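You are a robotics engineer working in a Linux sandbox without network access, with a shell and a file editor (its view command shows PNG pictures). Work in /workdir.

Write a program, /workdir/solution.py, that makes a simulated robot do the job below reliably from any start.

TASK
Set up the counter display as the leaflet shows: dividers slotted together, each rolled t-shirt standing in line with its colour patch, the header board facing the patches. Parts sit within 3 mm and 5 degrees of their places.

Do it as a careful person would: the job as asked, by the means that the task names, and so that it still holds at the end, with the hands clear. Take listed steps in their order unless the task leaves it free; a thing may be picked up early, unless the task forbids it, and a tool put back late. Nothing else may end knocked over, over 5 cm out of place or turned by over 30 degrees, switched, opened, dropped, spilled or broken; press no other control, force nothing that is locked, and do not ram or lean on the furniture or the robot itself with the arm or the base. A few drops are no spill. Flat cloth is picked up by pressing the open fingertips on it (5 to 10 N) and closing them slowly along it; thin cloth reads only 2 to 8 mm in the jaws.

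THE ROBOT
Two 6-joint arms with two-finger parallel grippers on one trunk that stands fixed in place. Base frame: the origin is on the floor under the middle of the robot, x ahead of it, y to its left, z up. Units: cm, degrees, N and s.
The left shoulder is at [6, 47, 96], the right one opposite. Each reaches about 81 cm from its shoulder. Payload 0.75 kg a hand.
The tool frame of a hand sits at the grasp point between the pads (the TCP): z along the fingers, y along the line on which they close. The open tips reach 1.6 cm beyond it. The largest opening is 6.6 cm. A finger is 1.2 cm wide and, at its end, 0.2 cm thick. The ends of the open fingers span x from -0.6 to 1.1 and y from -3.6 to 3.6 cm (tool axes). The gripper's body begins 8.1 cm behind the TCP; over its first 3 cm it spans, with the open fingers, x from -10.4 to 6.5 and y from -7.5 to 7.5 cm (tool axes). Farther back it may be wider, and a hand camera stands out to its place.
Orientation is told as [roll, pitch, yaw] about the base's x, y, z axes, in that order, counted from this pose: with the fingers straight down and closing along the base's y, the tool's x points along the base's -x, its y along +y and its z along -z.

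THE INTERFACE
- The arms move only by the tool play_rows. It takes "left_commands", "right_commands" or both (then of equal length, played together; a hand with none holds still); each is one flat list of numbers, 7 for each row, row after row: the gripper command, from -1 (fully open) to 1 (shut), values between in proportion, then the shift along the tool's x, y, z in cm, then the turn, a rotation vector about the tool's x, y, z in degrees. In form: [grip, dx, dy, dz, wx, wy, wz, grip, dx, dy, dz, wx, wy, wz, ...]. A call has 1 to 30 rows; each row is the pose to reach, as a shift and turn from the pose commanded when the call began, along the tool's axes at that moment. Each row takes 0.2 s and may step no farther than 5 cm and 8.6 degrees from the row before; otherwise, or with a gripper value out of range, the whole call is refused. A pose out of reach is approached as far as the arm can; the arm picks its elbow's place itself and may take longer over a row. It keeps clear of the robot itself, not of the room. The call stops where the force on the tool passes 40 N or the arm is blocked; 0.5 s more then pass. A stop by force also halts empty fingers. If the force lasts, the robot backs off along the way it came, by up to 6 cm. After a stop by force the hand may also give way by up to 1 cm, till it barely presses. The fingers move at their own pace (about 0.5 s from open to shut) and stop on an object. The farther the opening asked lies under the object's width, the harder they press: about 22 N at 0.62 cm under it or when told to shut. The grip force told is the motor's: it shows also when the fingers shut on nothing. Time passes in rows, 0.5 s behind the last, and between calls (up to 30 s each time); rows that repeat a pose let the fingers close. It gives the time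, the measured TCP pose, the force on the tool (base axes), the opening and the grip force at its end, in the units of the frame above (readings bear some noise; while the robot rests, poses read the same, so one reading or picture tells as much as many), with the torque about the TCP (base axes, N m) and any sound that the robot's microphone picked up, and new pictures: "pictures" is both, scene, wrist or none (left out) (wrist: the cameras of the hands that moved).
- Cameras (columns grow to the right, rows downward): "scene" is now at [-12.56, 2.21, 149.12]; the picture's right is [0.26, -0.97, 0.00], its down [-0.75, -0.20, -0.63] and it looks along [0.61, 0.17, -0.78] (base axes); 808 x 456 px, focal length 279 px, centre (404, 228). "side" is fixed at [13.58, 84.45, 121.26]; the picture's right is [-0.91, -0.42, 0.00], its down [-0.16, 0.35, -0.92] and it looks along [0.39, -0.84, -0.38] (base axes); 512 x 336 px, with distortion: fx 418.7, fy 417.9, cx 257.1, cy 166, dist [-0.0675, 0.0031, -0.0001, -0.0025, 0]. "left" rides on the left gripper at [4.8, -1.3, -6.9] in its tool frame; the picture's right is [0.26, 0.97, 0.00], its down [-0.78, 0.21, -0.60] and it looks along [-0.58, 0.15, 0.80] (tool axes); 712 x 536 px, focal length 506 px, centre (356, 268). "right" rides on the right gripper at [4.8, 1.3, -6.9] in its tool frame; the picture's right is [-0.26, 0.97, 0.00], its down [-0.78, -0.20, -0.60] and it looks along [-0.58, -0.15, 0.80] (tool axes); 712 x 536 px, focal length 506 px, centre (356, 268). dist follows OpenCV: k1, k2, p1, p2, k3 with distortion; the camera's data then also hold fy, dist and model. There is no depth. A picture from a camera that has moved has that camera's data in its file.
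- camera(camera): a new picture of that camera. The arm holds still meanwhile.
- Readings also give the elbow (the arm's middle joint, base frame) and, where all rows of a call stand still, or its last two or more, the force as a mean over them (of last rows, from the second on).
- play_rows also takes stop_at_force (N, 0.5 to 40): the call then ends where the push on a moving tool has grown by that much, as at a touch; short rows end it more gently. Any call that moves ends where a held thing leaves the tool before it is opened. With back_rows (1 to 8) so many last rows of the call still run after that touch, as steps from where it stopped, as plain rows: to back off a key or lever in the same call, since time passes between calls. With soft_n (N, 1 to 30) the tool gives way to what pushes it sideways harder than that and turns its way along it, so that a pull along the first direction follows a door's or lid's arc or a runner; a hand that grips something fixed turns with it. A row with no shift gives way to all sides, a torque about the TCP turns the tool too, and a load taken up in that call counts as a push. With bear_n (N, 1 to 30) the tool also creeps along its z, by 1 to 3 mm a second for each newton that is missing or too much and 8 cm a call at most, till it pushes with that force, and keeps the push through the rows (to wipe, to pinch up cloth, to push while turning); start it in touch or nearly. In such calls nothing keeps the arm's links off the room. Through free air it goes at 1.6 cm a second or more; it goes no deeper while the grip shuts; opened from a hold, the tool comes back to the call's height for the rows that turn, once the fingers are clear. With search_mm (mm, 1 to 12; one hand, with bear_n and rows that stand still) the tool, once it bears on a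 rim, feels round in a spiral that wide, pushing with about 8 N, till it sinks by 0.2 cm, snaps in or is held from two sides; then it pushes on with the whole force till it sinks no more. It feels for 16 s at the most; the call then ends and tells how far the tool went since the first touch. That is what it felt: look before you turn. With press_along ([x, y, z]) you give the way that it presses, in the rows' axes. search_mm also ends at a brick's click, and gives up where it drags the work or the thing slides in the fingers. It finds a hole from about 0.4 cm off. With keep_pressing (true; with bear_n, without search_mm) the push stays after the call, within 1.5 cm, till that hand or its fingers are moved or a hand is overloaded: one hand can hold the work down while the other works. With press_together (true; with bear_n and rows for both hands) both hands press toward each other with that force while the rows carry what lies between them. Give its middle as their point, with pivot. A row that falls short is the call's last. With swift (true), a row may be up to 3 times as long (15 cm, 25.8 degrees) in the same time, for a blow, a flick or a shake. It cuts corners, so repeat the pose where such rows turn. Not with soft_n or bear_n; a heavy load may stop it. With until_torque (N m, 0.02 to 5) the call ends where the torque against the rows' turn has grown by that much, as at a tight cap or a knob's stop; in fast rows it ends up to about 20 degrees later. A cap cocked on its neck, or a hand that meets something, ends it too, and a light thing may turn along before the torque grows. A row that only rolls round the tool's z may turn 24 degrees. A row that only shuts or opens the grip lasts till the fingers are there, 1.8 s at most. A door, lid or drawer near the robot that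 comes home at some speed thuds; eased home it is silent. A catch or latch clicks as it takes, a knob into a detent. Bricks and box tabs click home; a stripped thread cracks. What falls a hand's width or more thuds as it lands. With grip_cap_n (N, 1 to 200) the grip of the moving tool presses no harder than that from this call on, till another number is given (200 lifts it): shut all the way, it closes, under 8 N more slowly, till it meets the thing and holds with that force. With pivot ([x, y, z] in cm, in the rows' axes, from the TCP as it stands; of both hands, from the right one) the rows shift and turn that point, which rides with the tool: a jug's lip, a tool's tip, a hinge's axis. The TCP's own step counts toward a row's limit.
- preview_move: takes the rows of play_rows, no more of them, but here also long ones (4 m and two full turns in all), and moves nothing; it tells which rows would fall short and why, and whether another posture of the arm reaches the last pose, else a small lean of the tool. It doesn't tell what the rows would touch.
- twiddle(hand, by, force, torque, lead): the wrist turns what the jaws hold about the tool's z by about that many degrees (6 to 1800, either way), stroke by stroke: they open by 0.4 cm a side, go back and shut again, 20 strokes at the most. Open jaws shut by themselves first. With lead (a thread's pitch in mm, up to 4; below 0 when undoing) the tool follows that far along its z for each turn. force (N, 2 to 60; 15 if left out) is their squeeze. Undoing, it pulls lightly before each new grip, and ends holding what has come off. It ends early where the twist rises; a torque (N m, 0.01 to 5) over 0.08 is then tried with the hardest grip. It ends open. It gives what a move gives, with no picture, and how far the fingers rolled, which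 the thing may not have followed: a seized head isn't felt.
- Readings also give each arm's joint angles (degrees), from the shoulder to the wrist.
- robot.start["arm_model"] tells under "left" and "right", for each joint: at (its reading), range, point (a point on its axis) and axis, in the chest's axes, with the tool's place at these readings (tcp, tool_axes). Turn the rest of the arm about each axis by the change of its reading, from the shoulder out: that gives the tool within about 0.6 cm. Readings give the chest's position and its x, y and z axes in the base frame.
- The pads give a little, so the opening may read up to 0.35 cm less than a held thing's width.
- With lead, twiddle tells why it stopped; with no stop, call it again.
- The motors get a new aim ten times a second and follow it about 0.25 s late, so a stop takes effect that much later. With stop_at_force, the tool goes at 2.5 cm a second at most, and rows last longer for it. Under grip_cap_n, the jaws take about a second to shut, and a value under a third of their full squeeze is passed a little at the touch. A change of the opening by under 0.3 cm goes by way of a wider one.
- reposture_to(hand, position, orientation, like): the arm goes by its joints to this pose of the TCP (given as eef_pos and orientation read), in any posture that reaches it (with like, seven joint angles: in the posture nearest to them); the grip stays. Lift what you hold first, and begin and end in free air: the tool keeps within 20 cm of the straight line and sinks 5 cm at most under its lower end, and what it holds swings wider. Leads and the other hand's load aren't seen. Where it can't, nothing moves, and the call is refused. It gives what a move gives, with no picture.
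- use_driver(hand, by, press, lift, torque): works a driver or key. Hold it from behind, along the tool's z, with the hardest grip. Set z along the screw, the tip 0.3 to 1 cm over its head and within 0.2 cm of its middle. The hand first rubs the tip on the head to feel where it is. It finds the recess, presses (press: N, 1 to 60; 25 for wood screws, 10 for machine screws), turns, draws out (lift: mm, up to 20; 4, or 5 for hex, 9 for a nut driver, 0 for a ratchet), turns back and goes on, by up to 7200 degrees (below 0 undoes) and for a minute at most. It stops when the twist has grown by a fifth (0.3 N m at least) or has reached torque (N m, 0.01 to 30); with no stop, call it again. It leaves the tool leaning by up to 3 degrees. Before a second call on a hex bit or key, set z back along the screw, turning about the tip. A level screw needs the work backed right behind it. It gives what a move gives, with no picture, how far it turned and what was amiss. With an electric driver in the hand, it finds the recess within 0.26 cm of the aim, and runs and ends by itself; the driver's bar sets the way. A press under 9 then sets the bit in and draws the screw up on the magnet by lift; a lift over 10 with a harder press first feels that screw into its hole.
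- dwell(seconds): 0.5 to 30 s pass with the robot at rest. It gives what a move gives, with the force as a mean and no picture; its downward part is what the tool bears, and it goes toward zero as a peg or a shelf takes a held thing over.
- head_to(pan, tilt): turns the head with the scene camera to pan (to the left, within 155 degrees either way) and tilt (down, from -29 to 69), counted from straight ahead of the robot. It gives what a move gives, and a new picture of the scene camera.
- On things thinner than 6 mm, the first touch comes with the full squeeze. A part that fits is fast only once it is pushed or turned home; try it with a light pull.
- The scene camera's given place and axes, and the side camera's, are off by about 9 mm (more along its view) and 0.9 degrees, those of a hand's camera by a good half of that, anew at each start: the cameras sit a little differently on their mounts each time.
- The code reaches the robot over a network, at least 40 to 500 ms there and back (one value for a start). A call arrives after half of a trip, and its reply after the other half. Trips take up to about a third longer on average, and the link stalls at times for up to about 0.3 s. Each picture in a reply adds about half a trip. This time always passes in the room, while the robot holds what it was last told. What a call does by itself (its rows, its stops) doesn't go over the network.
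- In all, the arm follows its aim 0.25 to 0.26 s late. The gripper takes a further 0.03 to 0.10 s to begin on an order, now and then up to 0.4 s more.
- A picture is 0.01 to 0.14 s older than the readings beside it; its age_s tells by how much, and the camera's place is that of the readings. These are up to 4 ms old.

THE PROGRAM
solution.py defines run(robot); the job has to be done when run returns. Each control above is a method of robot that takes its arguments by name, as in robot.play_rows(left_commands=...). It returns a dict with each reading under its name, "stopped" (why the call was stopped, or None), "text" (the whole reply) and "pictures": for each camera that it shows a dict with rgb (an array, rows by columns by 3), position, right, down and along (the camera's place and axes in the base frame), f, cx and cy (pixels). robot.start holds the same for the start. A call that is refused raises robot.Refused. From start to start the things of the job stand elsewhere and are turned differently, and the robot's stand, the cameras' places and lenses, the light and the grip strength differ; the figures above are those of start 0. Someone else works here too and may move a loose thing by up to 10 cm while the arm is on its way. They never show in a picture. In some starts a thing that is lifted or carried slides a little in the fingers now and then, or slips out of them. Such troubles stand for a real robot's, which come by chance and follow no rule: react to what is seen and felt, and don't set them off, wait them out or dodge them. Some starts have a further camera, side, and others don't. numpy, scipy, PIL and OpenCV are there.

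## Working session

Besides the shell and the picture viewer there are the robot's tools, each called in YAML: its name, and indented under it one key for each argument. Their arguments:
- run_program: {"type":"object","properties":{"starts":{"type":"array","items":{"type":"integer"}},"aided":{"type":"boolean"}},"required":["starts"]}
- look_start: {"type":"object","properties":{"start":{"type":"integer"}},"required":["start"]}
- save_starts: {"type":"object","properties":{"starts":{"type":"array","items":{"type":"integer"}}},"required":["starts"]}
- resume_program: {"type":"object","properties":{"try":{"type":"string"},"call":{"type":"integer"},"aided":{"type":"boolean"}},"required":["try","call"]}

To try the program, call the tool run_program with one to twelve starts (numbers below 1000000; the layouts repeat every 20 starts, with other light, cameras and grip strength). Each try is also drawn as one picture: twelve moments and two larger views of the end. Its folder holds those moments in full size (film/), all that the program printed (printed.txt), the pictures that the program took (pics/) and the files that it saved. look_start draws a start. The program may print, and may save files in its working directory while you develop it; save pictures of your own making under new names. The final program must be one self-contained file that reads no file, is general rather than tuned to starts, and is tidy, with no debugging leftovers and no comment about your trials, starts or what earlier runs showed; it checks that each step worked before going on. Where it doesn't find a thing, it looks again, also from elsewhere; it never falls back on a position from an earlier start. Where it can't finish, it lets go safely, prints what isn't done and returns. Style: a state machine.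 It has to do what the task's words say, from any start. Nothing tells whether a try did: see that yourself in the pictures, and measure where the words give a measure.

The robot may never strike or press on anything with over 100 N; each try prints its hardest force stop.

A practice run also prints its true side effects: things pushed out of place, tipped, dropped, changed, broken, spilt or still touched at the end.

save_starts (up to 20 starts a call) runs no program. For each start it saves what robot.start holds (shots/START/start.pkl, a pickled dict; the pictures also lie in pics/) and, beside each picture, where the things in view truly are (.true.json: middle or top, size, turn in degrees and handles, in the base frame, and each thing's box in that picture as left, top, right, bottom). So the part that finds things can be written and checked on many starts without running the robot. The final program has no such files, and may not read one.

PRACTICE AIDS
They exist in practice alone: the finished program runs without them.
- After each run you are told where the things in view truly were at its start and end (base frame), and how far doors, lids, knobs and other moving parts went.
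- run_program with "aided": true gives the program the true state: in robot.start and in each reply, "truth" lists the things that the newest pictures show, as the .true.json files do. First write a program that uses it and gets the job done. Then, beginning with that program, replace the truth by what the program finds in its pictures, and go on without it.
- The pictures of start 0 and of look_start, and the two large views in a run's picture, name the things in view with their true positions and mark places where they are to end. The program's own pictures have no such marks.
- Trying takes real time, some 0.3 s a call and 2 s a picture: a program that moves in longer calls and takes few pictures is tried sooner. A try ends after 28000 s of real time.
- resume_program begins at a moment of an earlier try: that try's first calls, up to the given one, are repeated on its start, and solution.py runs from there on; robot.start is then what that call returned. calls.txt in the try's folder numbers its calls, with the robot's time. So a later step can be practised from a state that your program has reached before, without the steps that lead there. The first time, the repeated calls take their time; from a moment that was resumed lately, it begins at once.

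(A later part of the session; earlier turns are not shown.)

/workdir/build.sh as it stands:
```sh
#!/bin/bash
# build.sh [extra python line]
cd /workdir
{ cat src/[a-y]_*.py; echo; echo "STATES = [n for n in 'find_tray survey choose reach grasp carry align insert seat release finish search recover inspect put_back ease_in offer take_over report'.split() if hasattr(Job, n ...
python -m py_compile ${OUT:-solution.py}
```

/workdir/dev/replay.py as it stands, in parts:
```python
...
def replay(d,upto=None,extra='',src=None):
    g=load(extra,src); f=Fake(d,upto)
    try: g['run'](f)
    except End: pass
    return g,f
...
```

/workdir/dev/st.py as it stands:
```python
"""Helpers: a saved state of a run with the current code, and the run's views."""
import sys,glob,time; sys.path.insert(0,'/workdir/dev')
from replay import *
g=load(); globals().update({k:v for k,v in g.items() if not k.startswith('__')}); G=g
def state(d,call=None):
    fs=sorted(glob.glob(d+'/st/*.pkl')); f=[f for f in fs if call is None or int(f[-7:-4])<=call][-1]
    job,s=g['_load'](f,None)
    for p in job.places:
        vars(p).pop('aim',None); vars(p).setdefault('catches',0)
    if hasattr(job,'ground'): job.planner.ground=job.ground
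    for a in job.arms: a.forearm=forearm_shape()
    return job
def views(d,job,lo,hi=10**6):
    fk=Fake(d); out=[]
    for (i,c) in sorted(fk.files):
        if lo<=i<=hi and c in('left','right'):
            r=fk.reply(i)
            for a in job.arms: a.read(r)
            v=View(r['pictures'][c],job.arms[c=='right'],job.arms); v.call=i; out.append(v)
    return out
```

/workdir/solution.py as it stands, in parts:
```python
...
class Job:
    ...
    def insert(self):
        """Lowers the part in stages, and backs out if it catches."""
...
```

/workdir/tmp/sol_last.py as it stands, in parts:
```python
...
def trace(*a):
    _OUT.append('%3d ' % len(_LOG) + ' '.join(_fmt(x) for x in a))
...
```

```bash
cd /workdir && cat tmp/lib0.py; cat tmp/regr.py; ls runs/*/log.pkl | tail -20; grep -h "found header" runs/01[78]*/trace.txt | head -12
```

```text
import numpy as np, cv2, pickle, time, os
from scipy.spatial.transform import Rotation as Rot
R0=np.diag([-1.,1,-1])
def rpy(r,p,y): return Rot.from_euler('xyz',[r,p,y],degrees=True).as_matrix()@R0
class H:
    def __init__(s,robot):
        s.r=robot; s.last=robot.start; s.grip={'left':-1,'right':-1}; s.log=[]
    def pose(s,h): return np.array(s.last[h+'_eef_pos'],float), rpy(*s.last[h+'_orientation'])
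    def play(s,h,rows,**k):
        s.last=s.r.play_rows(**{h+'_commands':[float(v) for r in rows for v in r]},**k)
        s.log.append(('play',h,rows,k,{a:b for a,b in s.last.items() if a!='pictures'}))
        return s.last
    def move(s,h,p,R,step=3.,**k):
        p0,Rc=s.pose(h)
        d=Rc.T@(np.array(p,float)-p0); w=Rot.from_matrix(Rc.T@R).as_rotvec(degrees=True)
        n=int(max(1,np.ceil(np.linalg.norm(d)/step),np.ceil(np.linalg.norm(w)/7)))
        rows=[[s.grip[h],*(d*i/n),*(w*i/n)] for i in range(1,n+1)]
        r=s.play(h,rows,**k)
        print(h,'->',np.round(p,2),'got',r[h+'_eef_pos'],r[h+'_orientation'],'F',r[h+'_contact_force'],r['stopped'],r[h+'_joint angles'])
        return r
    def shot(s,cam,name):
        r=s.r.camera(camera=cam)
        s.log.append(('shot',cam,name,r))
        return r
    def save(s):
        pickle.dump(s.log,open('log.pkl','wb'))
SH={'left':np.array([6,47,96.]),'right':np.array([6,-47,96.])}
def reach(h,p,R): return np.linalg.norm(np.array(p)-20*R[:,2]-SH[h])
def go(h,hand,p,R,name=None,n=1,cams=None):
    if reach(hand,p,R)>59.8:
        print('UNREACH',hand,p,reach(hand,p,R)); return
    for i in range(n): h.move(hand,p,R)
    if name:
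        for c in (cams or [hand]): h.shot(c,name)
import sys; sys.path.insert(0,'/workdir/dev')
from st import *
job=state('runs/017_start69',481)
old=G['approach_width']
for w in (6.6,5.8,5.5,5.2):
    G['approach_width']=lambda kind: w if kind=='t-shirt' else old(kind)
    out=[]
    for p in job.places[5:17]:
        part=min((t for t in job.world.things if t.kind=='t-shirt'),key=lambda t: misfit(t,job.tray.T@p.T)[0])
        m=job.planner.cheapest([part],job.tray.T@p.T)
        out.append('%s%.0f'%(m.arm.name[0],m.cost) if m else '--')
    print(w,out)
runs/020_start80/log.pkl
runs/021_start45/log.pkl
runs/021_start46/log.pkl
runs/021_start47/log.pkl
runs/021_start48/log.pkl
runs/021_start49/log.pkl
runs/021_start50/log.pkl
runs/021_start51/log.pkl
runs/021_start52/log.pkl
runs/021_start53/log.pkl
runs/021_start54/log.pkl
runs/021_start55/log.pkl
runs/021_start56/log.pkl
runs/022_start50/log.pkl
runs/023_start50/log.pkl
runs/024_start48/log.pkl
runs/027_start81/log.pkl
runs/028_start81/log.pkl
runs/029_start81/log.pkl
runs/030_start81/log.pkl
 26 found header board [64.81 32.75 74.84] -0.01 [0.00 -0.01 1.00] 0.88 682 None
 26 found header board [63.40 33.72 75.32] 0.65 [0.00 -0.00 1.00] 0.86 692 None
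 26 found header board [64.66 32.56 74.86] -0.51 [0.00 -0.00 1.00] 0.86 687 None
 26 found header board [64.59 33.19 75.10] 0.21 [0.00 0.00 1.00] 0.88 689 None
 26 found header board [64.70 33.14 75.31] -0.18 [-0.01 0.00 1.00] 0.87 726 None
 26 found header board [65.10 33.63 75.03] -0.29 [-0.00 -0.01 1.00] 0.85 659 None
 26 found header board [64.32 33.64 75.17] 0.28 [0.00 -0.01 1.00] 0.86 695 None
 26 found header board [64.90 32.83 75.04] -0.55 [0.00 -0.00 1.00] 0.88 737 None
 26 found header board [64.52 32.89 75.06] 0.02 [0.00 -0.01 1.00] 0.87 711 None
 26 found header board [64.98 33.58 75.17] 0.61 [0.00 -0.00 1.00] 0.84 698 None
 26 found header board [64.10 33.37 75.19] 0.47 [0.00 -0.01 1.00] 0.85 669 None
 26 found header board [65.56 32.26 74.83] -1.01 [0.01 -0.00 1.00] 0.81 726 None
```

```bash
cd /workdir && ls dev; cat dev/st.py; cat dev/replay.py 2>/dev/null; sed -n '/def candidates/,/def detect/p' src/f_scout.py; sed -n '/def shows_print/,/^    def [a-z_]*(self/p' src/f_scout.py
```

```text
armgap.py
cal.py
core0.py
fall.py
fall2.py
fall3.py
fb.py
kin.py
kin0.py
kinlie.py
lag2.py
lag3.py
lag4.py
lag5.py
lib.py
lying.py
replay.py
slides.py
st.py
sub.py
t1.py
t10.py
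t11.py
t12.py
t13.py
t14.py
t2.py
t3.py
t4.py
t5.py
t6.py
t7.py
t8.py
t9.py
trayshift.py
u1.py
u2.py
u3.py
u4.py
u5.py
u6.py
u7.py
u8.py
u9.py
v1.py
v2.py
v3.py
v4.py
v5.py
"""Helpers: a saved state of a run with the current code, and the run's views."""
import sys,glob,time; sys.path.insert(0,'/workdir/dev')
from replay import *
g=load(); globals().update({k:v for k,v in g.items() if not k.startswith('__')}); G=g
def state(d,call=None):
    fs=sorted(glob.glob(d+'/st/*.pkl')); f=[f for f in fs if call is None or int(f[-7:-4])<=call][-1]
    job,s=g['_load'](f,None)
    for p in job.places:
        vars(p).pop('aim',None); vars(p).setdefault('catches',0)
    if hasattr(job,'ground'): job.planner.ground=job.ground
    for a in job.arms: a.forearm=forearm_shape()
    return job
def views(d,job,lo,hi=10**6):
    fk=Fake(d); out=[]
    for (i,c) in sorted(fk.files):
        if lo<=i<=hi and c in('left','right'):
            r=fk.reply(i)
            for a in job.arms: a.read(r)
            v=View(r['pictures'][c],job.arms[c=='right'],job.arms); v.call=i; out.append(v)
    return out
import sys,pickle,os,cv2,subprocess,numpy as np
sys.path[:0]=['/workdir/tmp']
np.set_printoptions(precision=2,suppress=True,linewidth=220)
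def picfiles(d,log=None):
    import glob
    log=log or pickle.load(open(d+'/log.pkl','rb'))[1]; out={}
    for c in ('left','right','scene','side'):
        fs=sorted(glob.glob(f'{d}/pics/*_{c}.png'),key=lambda f:int(os.path.basename(f).split('_')[0]))
        calls=[i+1 for i,l in enumerate(log) if c in l[2]['pictures']]
        out.update({(i,c):f for i,f in zip(calls[::-1],fs[::-1])})
    return out
class End(BaseException): pass
class Fake:
    class Refused(Exception): pass
    def __init__(s,d,upto=None): s.d=d; s.start,s.log=pickle.load(open(d+'/log.pkl','rb')); s.i=0; s.upto=upto or len(s.log); s.files=picfiles(d,s.log)
    def reply(s,i):
        r=dict(s.log[i-1][2]); r['pictures']={c:{**p,'rgb':cv2.imread(s.files[i,c])[:,:,::-1]} for c,p in r['pictures'].items()}; return r
    def __getattr__(s,n):
        def f(**k):
            if s.i>=s.upto: raise End()
            s.i+=1; o=s.log[s.i-1]
            if o[0]!=n or set(o[1])!=set(k) or o[1].get('pictures')!=k.get('pictures'): print('diverged at',s.i,n,list(k),o[0],list(o[1])); raise End()
            return s.reply(s.i)
        return f
def load(extra='',src=None):
    g={'__name__':'sol'}
    if src is None:
        src='/workdir/tmp/sol_%d.py'%os.getpid(); subprocess.run(['/workdir/build.sh',extra],env={**os.environ,'OUT':src}); txt=open(src).read(); os.remove(src)
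        open('/workdir/tmp/sol_last.py','w').write(txt); src='/workdir/tmp/sol_last.py'
    else: txt=open(src).read()
    exec(compile(txt,src,'exec'),g); g['_DIR']='/workdir/tmp/rp'; os.makedirs(g['_DIR'],exist_ok=True); return g
def replay(d,upto=None,extra='',src=None):
    g=load(extra,src); f=Fake(d,upto)
    try: g['run'](f)
    except End: pass
    return g,f
if __name__=='__main__':
    g,f=replay(sys.argv[1],int(sys.argv[2]) if len(sys.argv)>2 else None); print('\n'.join(g['_OUT']))
    def candidates(self, views, kind, upset):
        """The likeliest parts of a kind that are where nothing else is known to be, with their scores."""
        world, tried = self.world, []
        count = sum(n for (k, _), n in self.missing().items() if k == kind)
        for part in (self.fallen_guesses if upset else self.standing_guesses)(views, kind):
            if len(tried) > 6 + 2 * count:
                return
            if all(norm(part.T[:2, 3] - spot) > 0.7 for spot in tried) and self.vacant(views, part, upset, 0.3):
                tried.append(part.T[:2, 3])
                if upset:
                    world.settle(views, part, fallen(kind))
                yield world.settle(views, part, standing(kind)), part

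    def detect(self, views, upsets):
    def shows_print(self, views, header):
        """Whether the side of the header that the views show is the printed one."""
        points = [(0, y, header.shape.height - depth) for y, depth in product(range(-9, 10), range(1, 6))]
        trace('print', self.tint(views, apply(header.pose(), points), header))
        return norm(self.tint(views, apply(header.pose(), points), header)) > 0.1

    def coloured_poses(self, views, column):
```

```bash
cd /workdir && cat > dev/hd.py <<'E'
import sys; sys.path.insert(0,'/workdir/dev')
from replay import *
for d in sys.argv[1:]:
    g,f=replay(d,27)
    print(d,[l for l in g['_OUT'] if 'found header' in l or 'survey' in l or 'SETBACK' in l], [l.strip() for l in open(d+'/trace.txt') if 'found header' in l][:1],flush=True)
E
(timeout 200 python dev/hd.py runs/018_start81 runs/018_start82 runs/017_start69 runs/017_start72 > tmp/hd1.txt 2>&1 &) ; timeout 200 python dev/hd.py runs/017_start70 runs/017_start71 runs/018_start80 runs/017_start68 > tmp/hd2.txt 2>&1; sleep 3; cat tmp/hd1.txt tmp/hd2.txt | cut -c1-330; cmp solution.py bak/final_v11.py
```

```text
runs/018_start81 ['  1 find_tray -> survey t=1', ' 26 found header board [64.24 32.59 74.90] -0.29 [0.00 -0.00 1.00] 0.83 1072 None', ' 26 survey -> choose t=134'] ['26 found header board [64.37 32.52 74.83] -0.33 [-0.00 0.00 1.00] 0.80 666 None']
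runs/017_start70 ['  1 find_tray -> survey t=1', ' 26 found header board [65.18 33.50 74.97] -0.08 [-0.00 0.00 1.00] 0.83 1061 None', ' 26 survey -> choose t=140'] ['26 found header board [65.10 33.63 75.03] -0.29 [-0.00 -0.01 1.00] 0.85 659 None']
```

run_program:
  starts: [113,114,115,116,117,118,119,120,121,122,123,124]

```text
start 113: the program ran to its end; ended at 1964 s after 525 calls; force stops 0; side effects: none; picture: runs/031_start113/film.png
truly, at the start (base frame, cm): long divider middle [43.7, 33.0, 78.0], turned -90.0 degrees; long divider middle [59.3, 33.0, 78.0], turned -90.0 degrees; short divider middle [38.5, 33.0, 78.0], turned -90.0 degrees; short divider middle [48.9, 33.0, 78.0], turned -90.0 degrees; short divider middle [54.1, 33.0, 78.0], turned -90.0 degrees; header board middle [64.5, 33.0, 83.4], turned -90.0 degrees; rolled pink t-shirt middle [61.5, -29.1, 79.7], turned -115.0 degrees; rolled pink t-shirt middle [61.5, -13.5, 79.7], turned -90.0 degrees; rolled pink t-shirt middle [61.5, -21.3, 79.7], turned -65.0 degrees; rolled yellow t-shirt middle [61.5, -36.9, 79.7], turned -40.0 degrees; rolled yellow t-shirt middle [41.5, -13.5, 79.7], turned -140.0 degrees; rolled yellow t-shirt middle [51.5, -29.1, 79.7], turned -115.0 degrees; rolled green t-shirt middle [41.5, -36.9, 79.7], turned -90.0 degrees; rolled green t-shirt middle [41.5, -29.1, 79.7], turned -65.0 degrees; rolled green t-shirt middle [51.5, -36.9, 79.7], turned -40.0 degrees; rolled blue t-shirt middle [41.5, -21.3, 79.7], turned -140.0 degrees
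truly, at the end (base frame, cm): long divider middle [54.0, 3.9, 78.6], turned -90.0 degrees; long divider middle [48.7, 4.1, 78.6], turned -90.0 degrees; short divider middle [51.3, -1.3, 78.6], turned -1.0 degrees; short divider middle [51.3, 9.3, 78.6], turned -2.0 degrees; short divider middle [51.3, 4.0, 78.6], turned -1.0 degrees; header board middle [59.3, 3.9, 84.0], turned -90.0 degrees; rolled pink t-shirt middle [56.6, 11.9, 80.3], turned -86.0 degrees; rolled pink t-shirt middle [46.1, 11.9, 80.3], turned -111.0 degrees; rolled pink t-shirt middle [51.3, 12.0, 80.3], turned -16.0 degrees; rolled yellow t-shirt middle [51.4, 6.7, 80.3], turned -61.0 degrees; rolled yellow t-shirt middle [56.5, 6.7, 80.3], turned -161.0 degrees; rolled yellow t-shirt middle [46.0, 6.6, 80.3], turned -146.0 degrees; rolled green t-shirt middle [46.1, 1.3, 80.3], turned -1.0 degrees; rolled green t-shirt middle [51.3, 1.3, 80.3], turned -96.0 degrees; rolled green t-shirt middle [56.6, 1.3, 80.3], turned -61.0 degrees; rolled blue t-shirt middle [46.0, -4.1, 80.3], turned 179.0 degrees
short divider at (-0.2, 5.3) in the tray: the part catches on its way in
header board at (7.8, 0.0) in the tray: the part catches on its way in
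header board at (7.8, 0.0) in the tray: the part catches on its way in

start 114: the program ran to its end; ended at 2283 s after 525 calls; force stops 0; side effects: none; picture: runs/031_start114/film.png
truly, at the start (base frame, cm): long divider middle [43.7, 33.0, 78.0], turned -90.0 degrees; long divider middle [59.3, 33.0, 78.0], turned -90.0 degrees; short divider middle [38.5, 33.0, 78.0], turned -90.0 degrees; short divider middle [48.9, 33.0, 78.0], turned -90.0 degrees; short divider middle [54.1, 33.0, 78.0], turned -90.0 degrees; header board middle [64.5, 33.0, 83.4], turned -90.0 degrees; rolled pink t-shirt middle [61.5, -29.1, 79.7], turned -115.0 degrees; rolled pink t-shirt middle [61.5, -13.5, 79.7], turned -90.0 degrees; rolled pink t-shirt middle [61.5, -21.3, 79.7], turned -65.0 degrees; rolled yellow t-shirt middle [61.5, -36.9, 79.7], turned -40.0 degrees; rolled yellow t-shirt middle [41.5, -13.5, 79.7], turned -140.0 degrees; rolled yellow t-shirt middle [51.5, -29.1, 79.7], turned -115.0 degrees; rolled green t-shirt middle [41.5, -36.9, 79.7], turned -90.0 degrees; rolled green t-shirt middle [41.5, -29.1, 79.7], turned -65.0 degrees; rolled green t-shirt middle [51.5, -36.9, 79.7], turned -40.0 degrees; rolled blue t-shirt middle [41.5, -21.3, 79.7], turned -140.0 degrees
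truly, at the end (base frame, cm): long divider middle [53.9, 4.0, 78.6], turned -90.0 degrees; long divider middle [48.6, 4.0, 78.6], turned -90.0 degrees; short divider middle [51.2, 9.3, 78.6], turned 0.0 degrees; short divider middle [51.2, 4.0, 78.6], turned 0.0 degrees; short divider middle [51.2, -1.4, 78.6], turned 0.0 degrees; header board middle [59.3, 4.1, 84.0], turned -90.0 degrees; rolled pink t-shirt middle [56.5, 11.9, 80.3], turned -96.0 degrees; rolled pink t-shirt middle [46.0, 12.0, 80.3], turned -123.0 degrees; rolled pink t-shirt middle [51.3, 11.9, 80.3], turned -25.0 degrees; rolled yellow t-shirt middle [51.2, 6.8, 80.3], turned -50.0 degrees; rolled yellow t-shirt middle [56.4, 6.8, 80.3], turned -160.0 degrees; rolled yellow t-shirt middle [45.9, 6.6, 80.3], turned -138.0 degrees; rolled green t-shirt middle [51.3, 1.4, 80.3], turned -120.0 degrees; rolled green t-shirt middle [45.9, 1.4, 80.3], turned -85.0 degrees; rolled green t-shirt middle [56.5, 1.4, 80.3], turned -60.0 degrees; rolled blue t-shirt middle [46.0, -4.0, 80.3], turned -173.0 degrees
t-shirt at (-5.5, 7.9) in the tray: stopped in row 11 (right hand): the held thing left the tool; the commanded pose is now the measured one
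t-shirt at (-5.5, 7.9) in the tray: stopped in row 11 (right hand): the held thing left the tool; the commanded pose is now the measured one

start 115: the program ran to its end; ended at 1720 s after 465 calls; force stops 0; side effects: none; picture: runs/031_start115/film.png
truly, at the start (base frame, cm): long divider middle [43.7, 33.0, 78.0], turned -90.0 degrees; long divider middle [59.3, 33.0, 78.0], turned -90.0 degrees; short divider middle [38.5, 33.0, 78.0], turned -90.0 degrees; short divider middle [48.9, 33.0, 78.0], turned -90.0 degrees; short divider middle [54.1, 33.0, 78.0], turned -90.0 degrees; header board middle [64.5, 33.0, 83.4], turned -90.0 degrees; rolled pink t-shirt middle [61.5, -29.1, 79.7], turned -115.0 degrees; rolled pink t-shirt middle [61.5, -13.5, 79.7], turned -90.0 degrees; rolled pink t-shirt middle [61.5, -21.3, 79.7], turned -65.0 degrees; rolled yellow t-shirt middle [61.5, -36.9, 79.7], turned -40.0 degrees; rolled yellow t-shirt middle [41.5, -13.5, 79.7], turned -140.0 degrees; rolled yellow t-shirt middle [51.5, -29.1, 79.7], turned -115.0 degrees; rolled green t-shirt middle [41.5, -36.9, 79.7], turned -90.0 degrees; rolled green t-shirt middle [41.5, -29.1, 79.7], turned -65.0 degrees; rolled green t-shirt middle [51.5, -36.9, 79.7], turned -40.0 degrees; rolled blue t-shirt middle [41.5, -21.3, 79.7], turned -140.0 degrees
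truly, at the end (base frame, cm): long divider middle [53.9, 4.0, 78.6], turned -90.0 degrees; long divider middle [48.6, 4.0, 78.6], turned -90.0 degrees; short divider middle [51.2, -1.3, 78.6], turned 0.0 degrees; short divider middle [51.2, 9.3, 78.6], turned 0.0 degrees; short divider middle [51.2, 4.0, 78.6], turned -1.0 degrees; header board middle [59.2, 4.1, 84.0], turned -90.0 degrees; rolled pink t-shirt middle [56.5, 11.9, 80.3], turned -94.0 degrees; rolled pink t-shirt middle [45.8, 12.1, 80.3], turned -109.0 degrees; rolled pink t-shirt middle [51.2, 11.9, 80.3], turned -15.0 degrees; rolled yellow t-shirt middle [51.2, 6.7, 80.3], turned -39.0 degrees; rolled yellow t-shirt middle [56.5, 6.8, 80.3], turned -160.0 degrees; rolled yellow t-shirt middle [45.9, 6.7, 80.3], turned -144.0 degrees; rolled green t-shirt middle [45.9, 1.5, 80.3], turned 0.0 degrees; rolled green t-shirt middle [51.2, 1.4, 80.3], turned -104.0 degrees; rolled green t-shirt middle [56.5, 1.6, 80.3], turned -59.0 degrees; rolled blue t-shirt middle [45.9, -3.9, 80.3], turned -179.0 degrees

start 116: the program ran to its end; ended at 1769 s after 481 calls; force stops 0; side effects: none; picture: runs/031_start116/film.png
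truly, at the start (base frame, cm): long divider middle [43.7, 33.0, 78.0], turned -90.0 degrees; long divider middle [59.3, 33.0, 78.0], turned -90.0 degrees; short divider middle [38.5, 33.0, 78.0], turned -90.0 degrees; short divider middle [48.9, 33.0, 78.0], turned -90.0 degrees; short divider middle [54.1, 33.0, 78.0], turned -90.0 degrees; header board middle [64.5, 33.0, 83.4], turned -90.0 degrees; rolled pink t-shirt middle [61.5, -29.1, 79.7], turned -115.0 degrees; rolled pink t-shirt middle [61.5, -13.5, 79.7], turned -90.0 degrees; rolled pink t-shirt middle [61.5, -21.3, 79.7], turned -65.0 degrees; rolled yellow t-shirt middle [61.5, -36.9, 79.7], turned -40.0 degrees; rolled yellow t-shirt middle [41.5, -13.5, 79.7], turned -140.0 degrees; rolled yellow t-shirt middle [51.5, -29.1, 79.7], turned -115.0 degrees; rolled green t-shirt middle [41.5, -36.9, 79.7], turned -90.0 degrees; rolled green t-shirt middle [41.5, -29.1, 79.7], turned -65.0 degrees; rolled green t-shirt middle [51.5, -36.9, 79.7], turned -40.0 degrees; rolled blue t-shirt middle [41.5, -21.3, 79.7], turned -140.0 degrees
truly, at the end (base frame, cm): long divider middle [53.9, 4.0, 78.6], turned -90.0 degrees; long divider middle [48.6, 4.0, 78.6], turned -90.0 degrees; short divider middle [51.3, 9.3, 78.6], turned 0.0 degrees; short divider middle [51.3, 4.0, 78.6], turned 0.0 degrees; short divider middle [51.3, -1.3, 78.6], turned -1.0 degrees; header board middle [59.3, 4.0, 84.0], turned -90.0 degrees; rolled pink t-shirt middle [56.6, 11.8, 80.3], turned -96.0 degrees; rolled pink t-shirt middle [46.0, 12.0, 80.3], turned -110.0 degrees; rolled pink t-shirt middle [51.3, 12.0, 80.3], turned -25.0 degrees; rolled yellow t-shirt middle [51.2, 6.6, 80.3], turned -50.0 degrees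; rolled yellow t-shirt middle [56.6, 6.7, 80.3], turned -160.0 degrees; rolled yellow t-shirt middle [45.9, 6.8, 80.3], turned -145.0 degrees; rolled green t-shirt middle [51.3, 1.2, 80.3], turned -120.0 degrees; rolled green t-shirt middle [45.8, 1.4, 80.3], turned -105.0 degrees; rolled green t-shirt middle [56.6, 1.3, 80.3], turned -70.0 degrees; rolled blue t-shirt middle [45.9, -3.8, 80.3], turned -180.0 degrees
t-shirt at (-5.5, -7.9) in the tray: it is 0.25 cm and 0.1 degrees off

start 117: the program ran to its end; ended at 2347 s after 586 calls; force stops 0; side effects: none; picture: runs/031_start117/film.png
truly, at the start (base frame, cm): long divider middle [43.7, 33.0, 78.0], turned -90.0 degrees; long divider middle [59.3, 33.0, 78.0], turned -90.0 degrees; short divider middle [38.5, 33.0, 78.0], turned -90.0 degrees; short divider middle [48.9, 33.0, 78.0], turned -90.0 degrees; short divider middle [54.1, 33.0, 78.0], turned -90.0 degrees; header board middle [64.5, 33.0, 83.4], turned -90.0 degrees; rolled pink t-shirt middle [61.5, -29.1, 79.7], turned -115.0 degrees; rolled pink t-shirt middle [61.5, -13.5, 79.7], turned -90.0 degrees; rolled pink t-shirt middle [61.5, -21.3, 79.7], turned -65.0 degrees; rolled yellow t-shirt middle [61.5, -36.9, 79.7], turned -40.0 degrees; rolled yellow t-shirt middle [41.5, -13.5, 79.7], turned -140.0 degrees; rolled yellow t-shirt middle [51.5, -29.1, 79.7], turned -115.0 degrees; rolled green t-shirt middle [41.5, -36.9, 79.7], turned -90.0 degrees; rolled green t-shirt middle [41.5, -29.1, 79.7], turned -65.0 degrees; rolled green t-shirt middle [51.5, -36.9, 79.7], turned -40.0 degrees; rolled blue t-shirt middle [41.5, -21.3, 79.7], turned -140.0 degrees
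truly, at the end (base frame, cm): long divider middle [54.0, 3.9, 78.6], turned -90.0 degrees; long divider middle [48.7, 4.0, 78.6], turned -90.0 degrees; short divider middle [51.3, 9.3, 78.6], turned 0.0 degrees; short divider middle [51.3, 4.0, 78.6], turned 0.0 degrees; short divider middle [51.3, -1.3, 78.6], turned 180.0 degrees; header board middle [59.3, 4.0, 84.0], turned -90.0 degrees; rolled pink t-shirt middle [56.5, 11.9, 80.3], turned -95.0 degrees; rolled pink t-shirt middle [51.4, 12.0, 80.3], turned -53.0 degrees; rolled pink t-shirt middle [46.1, 11.9, 80.3], turned -75.0 degrees; rolled yellow t-shirt middle [51.2, 6.6, 80.3], turned -60.0 degrees; rolled yellow t-shirt middle [56.7, 6.6, 80.3], turned -160.0 degrees; rolled yellow t-shirt middle [46.1, 6.5, 80.3], turned -151.0 degrees; rolled green t-shirt middle [51.3, 1.3, 80.3], turned -120.0 degrees; rolled green t-shirt middle [46.0, 1.3, 80.3], turned -95.0 degrees; rolled green t-shirt middle [56.5, 1.2, 80.3], turned -70.0 degrees; rolled blue t-shirt middle [46.0, -3.9, 80.3], turned -180.0 degrees
short divider at (-0.2, 5.3) in the tray: the part catches on its way in
short divider at (-0.2, -5.3) in the tray: this grip no longer suits the place
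short divider at (-0.2, -5.3) in the tray: stopped in row 9 (left hand): the held thing left the tool; the commanded pose is now the measured one

start 118: the program ran to its end; ended at 1929 s after 497 calls; force stops 0; side effects: none; picture: runs/031_start118/film.png
truly, at the start (base frame, cm): long divider middle [43.7, 33.0, 78.0], turned -90.0 degrees; long divider middle [59.3, 33.0, 78.0], turned -90.0 degrees; short divider middle [38.5, 33.0, 78.0], turned -90.0 degrees; short divider middle [48.9, 33.0, 78.0], turned -90.0 degrees; short divider middle [54.1, 33.0, 78.0], turned -90.0 degrees; header board middle [64.5, 33.0, 83.4], turned -90.0 degrees; rolled pink t-shirt middle [61.5, -29.1, 79.7], turned -115.0 degrees; rolled pink t-shirt middle [61.5, -13.5, 79.7], turned -90.0 degrees; rolled pink t-shirt middle [61.5, -21.3, 79.7], turned -65.0 degrees; rolled yellow t-shirt middle [61.5, -36.9, 79.7], turned -40.0 degrees; rolled yellow t-shirt middle [41.5, -13.5, 79.7], turned -140.0 degrees; rolled yellow t-shirt middle [51.5, -29.1, 79.7], turned -115.0 degrees; rolled green t-shirt middle [41.5, -36.9, 79.7], turned -90.0 degrees; rolled green t-shirt middle [41.5, -29.1, 79.7], turned -65.0 degrees; rolled green t-shirt middle [51.5, -36.9, 79.7], turned -40.0 degrees; rolled blue t-shirt middle [41.5, -21.3, 79.7], turned -140.0 degrees
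truly, at the end (base frame, cm): long divider middle [53.7, 4.1, 78.6], turned -90.0 degrees; long divider middle [48.4, 4.1, 78.6], turned -90.0 degrees; short divider middle [51.1, -1.2, 78.6], turned 0.0 degrees; short divider middle [51.1, 9.5, 78.6], turned 0.0 degrees; short divider middle [51.1, 4.2, 78.6], turned 0.0 degrees; header board middle [59.1, 4.2, 84.0], turned -90.0 degrees; rolled pink t-shirt middle [45.6, 12.1, 80.3], turned -5.0 degrees; rolled pink t-shirt middle [51.1, 12.2, 80.3], turned -40.0 degrees; rolled pink t-shirt middle [56.4, 12.1, 80.3], turned -65.0 degrees; rolled yellow t-shirt middle [51.0, 6.9, 80.3], turned -60.0 degrees; rolled yellow t-shirt middle [56.2, 6.9, 80.3], turned -160.0 degrees; rolled yellow t-shirt middle [45.8, 6.8, 80.3], turned -146.0 degrees; rolled green t-shirt middle [45.6, 1.5, 80.3], turned 0.0 degrees; rolled green t-shirt middle [51.1, 1.6, 80.3], turned -105.0 degrees; rolled green t-shirt middle [56.3, 1.6, 80.3], turned -70.0 degrees; rolled blue t-shirt middle [45.8, -3.8, 80.3], turned -80.0 degrees
t-shirt at (-5.5, 2.6) in the tray: it is 0.22 cm and 0.2 degrees off

start 119: the program ran to its end; ended at 1793 s after 478 calls; force stops 0; side effects: none; picture: runs/031_start119/film.png
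truly, at the start (base frame, cm): long divider middle [43.7, 33.0, 78.0], turned -90.0 degrees; long divider middle [59.3, 33.0, 78.0], turned -90.0 degrees; short divider middle [38.5, 33.0, 78.0], turned -90.0 degrees; short divider middle [48.9, 33.0, 78.0], turned -90.0 degrees; short divider middle [54.1, 33.0, 78.0], turned -90.0 degrees; header board middle [64.5, 33.0, 83.4], turned -90.0 degrees; rolled pink t-shirt middle [61.5, -29.1, 79.7], turned -115.0 degrees; rolled pink t-shirt middle [61.5, -13.5, 79.7], turned -90.0 degrees; rolled pink t-shirt middle [61.5, -21.3, 79.7], turned -65.0 degrees; rolled yellow t-shirt middle [61.5, -36.9, 79.7], turned -40.0 degrees; rolled yellow t-shirt middle [41.5, -13.5, 79.7], turned -140.0 degrees; rolled yellow t-shirt middle [51.5, -29.1, 79.7], turned -115.0 degrees; rolled green t-shirt middle [41.5, -36.9, 79.7], turned -90.0 degrees; rolled green t-shirt middle [41.5, -29.1, 79.7], turned -65.0 degrees; rolled green t-shirt middle [51.5, -36.9, 79.7], turned -40.0 degrees; rolled blue t-shirt middle [41.5, -21.3, 79.7], turned -140.0 degrees
truly, at the end (base frame, cm): long divider middle [54.0, 3.9, 78.6], turned -90.0 degrees; long divider middle [48.7, 4.0, 78.6], turned -90.0 degrees; short divider middle [51.3, 9.3, 78.6], turned 0.0 degrees; short divider middle [51.3, 4.0, 78.6], turned -1.0 degrees; short divider middle [51.3, -1.4, 78.6], turned 0.0 degrees; header board middle [59.3, 4.1, 84.0], turned -90.0 degrees; rolled pink t-shirt middle [56.4, 11.9, 80.3], turned -96.0 degrees; rolled pink t-shirt middle [45.8, 12.0, 80.3], turned -110.0 degrees; rolled pink t-shirt middle [51.4, 11.9, 80.3], turned -25.0 degrees; rolled yellow t-shirt middle [51.2, 6.8, 80.3], turned -60.0 degrees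; rolled yellow t-shirt middle [56.6, 6.7, 80.3], turned -160.0 degrees; rolled yellow t-shirt middle [45.9, 6.7, 80.3], turned -146.0 degrees; rolled green t-shirt middle [51.3, 1.3, 80.3], turned -121.0 degrees; rolled green t-shirt middle [46.0, 1.4, 80.3], turned -96.0 degrees; rolled green t-shirt middle [56.6, 1.4, 80.3], turned -60.0 degrees; rolled blue t-shirt middle [46.0, -3.9, 80.3], turned -75.0 degrees
header board at (7.8, 0.0) in the tray: the part catches on its way in

start 120: the program ran to its end; ended at 1903 s after 467 calls; force stops 0; side effects: none; picture: runs/031_start120/film.png
truly, at the start (base frame, cm): long divider middle [43.7, 33.0, 78.0], turned -90.0 degrees; long divider middle [59.3, 33.0, 78.0], turned -90.0 degrees; short divider middle [38.5, 33.0, 78.0], turned -90.0 degrees; short divider middle [48.9, 33.0, 78.0], turned -90.0 degrees; short divider middle [54.1, 33.0, 78.0], turned -90.0 degrees; header board middle [64.5, 33.0, 83.4], turned -90.0 degrees; rolled pink t-shirt middle [61.5, -29.1, 79.7], turned -115.0 degrees; rolled pink t-shirt middle [61.5, -13.5, 79.7], turned -90.0 degrees; rolled pink t-shirt middle [61.5, -21.3, 79.7], turned -65.0 degrees; rolled yellow t-shirt middle [61.5, -36.9, 79.7], turned -40.0 degrees; rolled yellow t-shirt middle [41.5, -13.5, 79.7], turned -140.0 degrees; rolled yellow t-shirt middle [51.5, -29.1, 79.7], turned -115.0 degrees; rolled green t-shirt middle [41.5, -36.9, 79.7], turned -90.0 degrees; rolled green t-shirt middle [41.5, -29.1, 79.7], turned -65.0 degrees; rolled green t-shirt middle [51.5, -36.9, 79.7], turned -40.0 degrees; rolled blue t-shirt middle [41.5, -21.3, 79.7], turned -140.0 degrees
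truly, at the end (base frame, cm): long divider middle [53.9, 4.0, 78.6], turned -90.0 degrees; long divider middle [48.6, 4.0, 78.6], turned -90.0 degrees; short divider middle [51.2, 4.0, 78.6], turned 0.0 degrees; short divider middle [51.2, 9.3, 78.6], turned -1.0 degrees; short divider middle [51.2, -1.3, 78.6], turned 0.0 degrees; header board middle [59.2, 4.1, 84.0], turned -90.0 degrees; rolled pink t-shirt middle [56.6, 11.9, 80.3], turned -75.0 degrees; rolled pink t-shirt middle [45.9, 12.1, 80.3], turned -110.0 degrees; rolled pink t-shirt middle [51.3, 11.9, 80.3], turned -15.0 degrees; rolled yellow t-shirt middle [51.1, 6.7, 80.3], turned -60.0 degrees; rolled yellow t-shirt middle [56.6, 6.6, 80.3], turned -160.0 degrees; rolled yellow t-shirt middle [45.9, 6.7, 80.3], turned -145.0 degrees; rolled green t-shirt middle [45.8, 1.3, 80.3], turned 0.0 degrees; rolled green t-shirt middle [51.2, 1.3, 80.3], turned -105.0 degrees; rolled green t-shirt middle [56.5, 1.3, 80.3], turned -60.0 degrees; rolled blue t-shirt middle [45.9, -3.8, 80.3], turned -170.0 degrees

start 121: the program ran to its end; ended at 3156 s after 664 calls; force stops 0; side effects: none; picture: runs/031_start121/film.png
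truly, at the start (base frame, cm): long divider middle [43.7, 33.0, 78.0], turned -90.0 degrees; long divider middle [59.3, 33.0, 78.0], turned -90.0 degrees; short divider middle [38.5, 33.0, 78.0], turned -90.0 degrees; short divider middle [48.9, 33.0, 78.0], turned -90.0 degrees; short divider middle [54.1, 33.0, 78.0], turned -90.0 degrees; header board middle [64.5, 33.0, 83.4], turned -90.0 degrees; rolled pink t-shirt middle [61.5, -29.1, 79.7], turned -115.0 degrees; rolled pink t-shirt middle [61.5, -13.5, 79.7], turned -90.0 degrees; rolled pink t-shirt middle [61.5, -21.3, 79.7], turned -65.0 degrees; rolled yellow t-shirt middle [61.5, -36.9, 79.7], turned -40.0 degrees; rolled yellow t-shirt middle [41.5, -13.5, 79.7], turned -140.0 degrees; rolled yellow t-shirt middle [51.5, -29.1, 79.7], turned -115.0 degrees; rolled green t-shirt middle [41.5, -36.9, 79.7], turned -90.0 degrees; rolled green t-shirt middle [41.5, -29.1, 79.7], turned -65.0 degrees; rolled green t-shirt middle [51.5, -36.9, 79.7], turned -40.0 degrees; rolled blue t-shirt middle [41.5, -21.3, 79.7], turned -140.0 degrees
truly, at the end (base frame, cm): long divider middle [53.9, 4.1, 78.6], turned -90.0 degrees; long divider middle [48.6, 4.0, 78.6], turned -90.0 degrees; short divider middle [51.2, -1.3, 78.6], turned 0.0 degrees; short divider middle [51.2, 9.3, 78.6], turned 2.0 degrees; short divider middle [51.2, 4.0, 78.6], turned 1.0 degrees; header board middle [64.5, 33.0, 83.4], turned -90.0 degrees; rolled pink t-shirt middle [45.9, 11.9, 80.3], turned -83.0 degrees; rolled pink t-shirt middle [69.4, -14.2, 77.0], turned -79.0 degrees; rolled pink t-shirt middle [56.4, 12.1, 80.3], turned -55.0 degrees; rolled yellow t-shirt middle [51.2, 6.6, 80.3], turned -50.0 degrees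; rolled yellow t-shirt middle [56.6, 6.7, 80.3], turned -90.0 degrees; rolled yellow t-shirt middle [45.8, 6.6, 80.3], turned -135.0 degrees; rolled green t-shirt middle [45.9, 1.3, 80.3], turned 10.0 degrees; rolled green t-shirt middle [51.3, 1.4, 80.3], turned -105.0 degrees; rolled green t-shirt middle [56.5, 1.4, 80.3], turned -70.0 degrees; rolled blue t-shirt middle [46.0, -3.8, 80.3], turned 170.0 degrees
t-shirt at (-5.5, 7.9) in the tray: the hand does not get to the part
t-shirt at (-5.5, 7.9) in the tray: the hand does not get to the part
t-shirt at (5.1, 2.6) in the tray: it is 0.28 cm and 0.2 degrees off
t-shirt at (-0.2, 7.9) in the tray: no part is found that can be brought there
t-shirt at (-0.2, 7.9) in the tray: no part is found that can be brought there
t-shirt at (-0.2, 7.9) in the tray: no part is found that can be brought there
t-shirt at (-0.2, 7.9) in the tray: no part is found that can be brought there
t-shirt at (-0.2, 7.9) in the tray: no part is found that can be brought there
t-shirt at (-0.2, 7.9) in the tray: no part is found that can be brought there
Not done: t-shirt at (-0.2, 7.9) in the tray
Not done: header board at (7.8, 0.0) in the tray

start 122: the program ran to its end; ended at 1788 s after 458 calls; force stops 0; side effects: none; picture: runs/031_start122/film.png
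truly, at the start (base frame, cm): long divider middle [43.7, 33.0, 78.0], turned -90.0 degrees; long divider middle [59.3, 33.0, 78.0], turned -90.0 degrees; short divider middle [38.5, 33.0, 78.0], turned -90.0 degrees; short divider middle [48.9, 33.0, 78.0], turned -90.0 degrees; short divider middle [54.1, 33.0, 78.0], turned -90.0 degrees; header board middle [64.5, 33.0, 83.4], turned -90.0 degrees; rolled pink t-shirt middle [61.5, -29.1, 79.7], turned -115.0 degrees; rolled pink t-shirt middle [61.5, -13.5, 79.7], turned -90.0 degrees; rolled pink t-shirt middle [61.5, -21.3, 79.7], turned -65.0 degrees; rolled yellow t-shirt middle [61.5, -36.9, 79.7], turned -40.0 degrees; rolled yellow t-shirt middle [41.5, -13.5, 79.7], turned -140.0 degrees; rolled yellow t-shirt middle [51.5, -29.1, 79.7], turned -115.0 degrees; rolled green t-shirt middle [41.5, -36.9, 79.7], turned -90.0 degrees; rolled green t-shirt middle [41.5, -29.1, 79.7], turned -65.0 degrees; rolled green t-shirt middle [51.5, -36.9, 79.7], turned -40.0 degrees; rolled blue t-shirt middle [41.5, -21.3, 79.7], turned -140.0 degrees
truly, at the end (base frame, cm): long divider middle [54.0, 3.9, 78.6], turned -90.0 degrees; long divider middle [48.7, 3.9, 78.6], turned -90.0 degrees; short divider middle [51.3, 9.3, 78.6], turned 0.0 degrees; short divider middle [51.3, 4.0, 78.6], turned 0.0 degrees; short divider middle [51.3, -1.4, 78.6], turned 0.0 degrees; header board middle [59.3, 4.0, 84.0], turned -90.0 degrees; rolled pink t-shirt middle [56.7, 11.8, 80.3], turned -95.0 degrees; rolled pink t-shirt middle [46.1, 12.0, 80.3], turned -110.0 degrees; rolled pink t-shirt middle [51.4, 11.9, 80.3], turned -31.0 degrees; rolled yellow t-shirt middle [51.3, 6.7, 80.3], turned -60.0 degrees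; rolled yellow t-shirt middle [56.6, 6.8, 80.3], turned -160.0 degrees; rolled yellow t-shirt middle [46.0, 6.8, 80.3], turned -145.0 degrees; rolled green t-shirt middle [46.1, 1.4, 80.3], turned -10.0 degrees; rolled green t-shirt middle [51.2, 1.3, 80.3], turned -105.0 degrees; rolled green t-shirt middle [56.7, 1.3, 80.3], turned -61.0 degrees; rolled blue t-shirt middle [46.0, -3.9, 80.3], turned -100.0 degrees

start 123: the program ran to its end; ended at 1760 s after 469 calls; force stops 0; side effects: none; picture: runs/031_start123/film.png
truly, at the start (base frame, cm): long divider middle [43.7, 33.0, 78.0], turned -90.0 degrees; long divider middle [59.3, 33.0, 78.0], turned -90.0 degrees; short divider middle [38.5, 33.0, 78.0], turned -90.0 degrees; short divider middle [48.9, 33.0, 78.0], turned -90.0 degrees; short divider middle [54.1, 33.0, 78.0], turned -90.0 degrees; header board middle [64.5, 33.0, 83.4], turned -90.0 degrees; rolled pink t-shirt middle [61.5, -29.1, 79.7], turned -115.0 degrees; rolled pink t-shirt middle [61.5, -13.5, 79.7], turned -90.0 degrees; rolled pink t-shirt middle [61.5, -21.3, 79.7], turned -65.0 degrees; rolled yellow t-shirt middle [61.5, -36.9, 79.7], turned -40.0 degrees; rolled yellow t-shirt middle [41.5, -13.5, 79.7], turned -140.0 degrees; rolled yellow t-shirt middle [51.5, -29.1, 79.7], turned -115.0 degrees; rolled green t-shirt middle [41.5, -36.9, 79.7], turned -90.0 degrees; rolled green t-shirt middle [41.5, -29.1, 79.7], turned -65.0 degrees; rolled green t-shirt middle [51.5, -36.9, 79.7], turned -40.0 degrees; rolled blue t-shirt middle [41.5, -21.3, 79.7], turned -140.0 degrees
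truly, at the end (base frame, cm): long divider middle [54.0, 3.9, 78.6], turned -90.0 degrees; long divider middle [48.7, 3.9, 78.6], turned -90.0 degrees; short divider middle [51.3, -1.4, 78.6], turned 0.0 degrees; short divider middle [51.3, 9.3, 78.6], turned 0.0 degrees; short divider middle [51.3, 4.0, 78.6], turned 0.0 degrees; header board middle [59.3, 4.1, 84.0], turned -90.0 degrees; rolled pink t-shirt middle [56.7, 12.0, 80.3], turned -84.0 degrees; rolled pink t-shirt middle [46.1, 11.9, 80.3], turned -109.0 degrees; rolled pink t-shirt middle [51.4, 12.0, 80.3], turned -24.0 degrees; rolled yellow t-shirt middle [51.4, 6.8, 80.3], turned -49.0 degrees; rolled yellow t-shirt middle [56.6, 6.6, 80.3], turned -159.0 degrees; rolled yellow t-shirt middle [46.0, 6.7, 80.3], turned -134.0 degrees; rolled green t-shirt middle [51.4, 1.3, 80.3], turned -119.0 degrees; rolled green t-shirt middle [46.0, 1.4, 80.3], turned -84.0 degrees; rolled green t-shirt middle [56.5, 1.5, 80.3], turned -69.0 degrees; rolled blue t-shirt middle [45.9, -3.8, 80.3], turned -89.0 degrees

start 124: the program ran to its end; ended at 1899 s after 502 calls; force stops 0; side effects: none; picture: runs/031_start124/film.png
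truly, at the start (base frame, cm): long divider middle [43.7, 33.0, 78.0], turned -90.0 degrees; long divider middle [59.3, 33.0, 78.0], turned -90.0 degrees; short divider middle [38.5, 33.0, 78.0], turned -90.0 degrees; short divider middle [48.9, 33.0, 78.0], turned -90.0 degrees; short divider middle [54.1, 33.0, 78.0], turned -90.0 degrees; header board middle [64.5, 33.0, 83.4], turned -90.0 degrees; rolled pink t-shirt middle [61.5, -29.1, 79.7], turned -115.0 degrees; rolled pink t-shirt middle [61.5, -13.5, 79.7], turned -90.0 degrees; rolled pink t-shirt middle [61.5, -21.3, 79.7], turned -65.0 degrees; rolled yellow t-shirt middle [61.5, -36.9, 79.7], turned -40.0 degrees; rolled yellow t-shirt middle [41.5, -13.5, 79.7], turned -140.0 degrees; rolled yellow t-shirt middle [51.5, -29.1, 79.7], turned -115.0 degrees; rolled green t-shirt middle [41.5, -36.9, 79.7], turned -90.0 degrees; rolled green t-shirt middle [41.5, -29.1, 79.7], turned -65.0 degrees; rolled green t-shirt middle [51.5, -36.9, 79.7], turned -40.0 degrees; rolled blue t-shirt middle [41.5, -21.3, 79.7], turned -140.0 degrees
truly, at the end (base frame, cm): long divider middle [53.9, 4.0, 78.6], turned -90.0 degrees; long divider middle [48.7, 4.0, 78.6], turned -90.0 degrees; short divider middle [51.3, 9.3, 78.6], turned 0.0 degrees; short divider middle [51.3, 4.0, 78.6], turned -1.0 degrees; short divider middle [51.3, -1.3, 78.6], turned 0.0 degrees; header board middle [59.3, 4.0, 84.0], turned -90.0 degrees; rolled pink t-shirt middle [56.6, 12.1, 80.3], turned -75.0 degrees; rolled pink t-shirt middle [46.0, 11.9, 80.3], turned -110.0 degrees; rolled pink t-shirt middle [51.3, 12.1, 80.3], turned -25.0 degrees; rolled yellow t-shirt middle [51.3, 6.7, 80.3], turned -60.0 degrees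; rolled yellow t-shirt middle [56.6, 6.6, 80.3], turned -160.0 degrees; rolled yellow t-shirt middle [45.9, 6.7, 80.3], turned -135.0 degrees; rolled green t-shirt middle [51.3, 1.4, 80.3], turned -110.0 degrees; rolled green t-shirt middle [46.0, 1.5, 80.3], turned -95.0 degrees; rolled green t-shirt middle [56.6, 1.4, 80.3], turned -50.0 degrees; rolled blue t-shirt middle [45.9, -3.8, 80.3], turned 180.0 degrees
t-shirt at (-5.5, 2.6) in the tray: it is 0.22 cm and 0.0 degrees off
t-shirt at (-5.5, -2.6) in the tray: it is 0.22 cm and 0.1 degrees off
```

```bash
cd /workdir; cat tmp/measure.py; head -c 600 tmp/e25.txt; ls runs/031_start121 runs/031_start121/film; cmp solution.py runs/031_start121/solution.py && echo same
```

```text
import numpy as np, sys
from scipy.optimize import least_squares
T = np.array([(53.95,4),(48.65,4),(51.3,9.3),(51.3,4),(51.3,-1.3),(59.31,4)] + [(x,y) for y in (11.95,6.65,1.35,-3.95) for x in (46,51.3,56.6)])
COL = [0,0,0,1,1,1,2,2,2,3]
def check(name, s):
    P = np.array(s.split(), float).reshape(-1, 2)
    idx = [int(np.linalg.norm(T[:6]-p, axis=1).argmin()) for p in P[:6]]
    idx[2:5] = [2+int(np.linalg.norm(T[2:5]-p, axis=1).argmin()) for p in P[2:5]]
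    idx += [6+3*c+int(np.linalg.norm(T[6+3*c:9+3*c]-p, axis=1).argmin()) for p, c in zip(P[6:], COL)]
    assert len(set(idx)) == 16
    G = T[idx]; c = np.array([51.5, 4])
    def mv(v):
        a = np.radians(v[2]); return (G-c) @ np.array([[np.cos(a), np.sin(a)], [-np.sin(a), np.cos(a)]]) + c + v[:2]
    v = least_squares(lambda v: (mv(v)-P)[:6].ravel(), np.zeros(3)).x
    rel = np.linalg.norm(mv(v)-P, axis=1); ab = np.linalg.norm(G-P, axis=1)
    print(name, 'tray moved (%.2f %.2f cm, %.1f deg)' % tuple(v), ' worst in tray: boards %.2f rolls %.2f' % (rel[:6].max(), rel[6:].max()), ' worst against first place %.2f' % ab.max())
for line in open(sys.argv[1]):
    n, s = line.split(':'); check(n, s)
89: 53.9 4.1 48.6 4.1 51.2 9.4 51.2 4.1 51.2 -1.2 59.2 4.0 56.6 12.0 45.8 12.0 51.4 12.0 51.1 6.7 56.5 6.6 45.8 6.7 45.9 1.4 51.2 1.4 56.5 1.5 45.9 -3.9
90: 53.9 3.9 48.6 3.9 51.3 9.3 51.3 4.0 51.3 -1.4 59.3 4.1 56.5 11.9 46.0 12.0 51.1 11.9 51.4 6.7 56.6 6.6 46.0 6.7 46.1 1.4 51.2 1.3 56.6 1.4 46.0 -3.9
91: 53.9 4.0 48.6 4.0 51.3 -1.3 51.2 9.4 51.3 4.0 59.3 4.0 56.4 12.0 46.0 11.9 51.3 12.0 51.2 6.8 56.6 6.8 45.8 6.8 45.9 1.5 51.3 1.4 56.4 1.4 45.9 -3.8
92: 53.9 4.1 48.5 4.0 51.2 9.3 51.2 4.0 51.2 -1.2 59.3 4.2 56.5 12.0 45.8 11.9 51.2 12.0 51.1 6.7 56.4 6.8 45.8 6.7 45.9 1.4 51.3 1.3 56.4 1.runs/031_start121:
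calls.txt
film
film.png
pics
printed.txt
solution.py

runs/031_start121/film:
00_0s.png
01_53s.png
02_109s.png
03_232s.png
04_403s.png
05_685s.png
06_1069s.png
07_1337s.png
08_1651s.png
09_2036s.png
10_2517s.png
11_3156s.png
same
```

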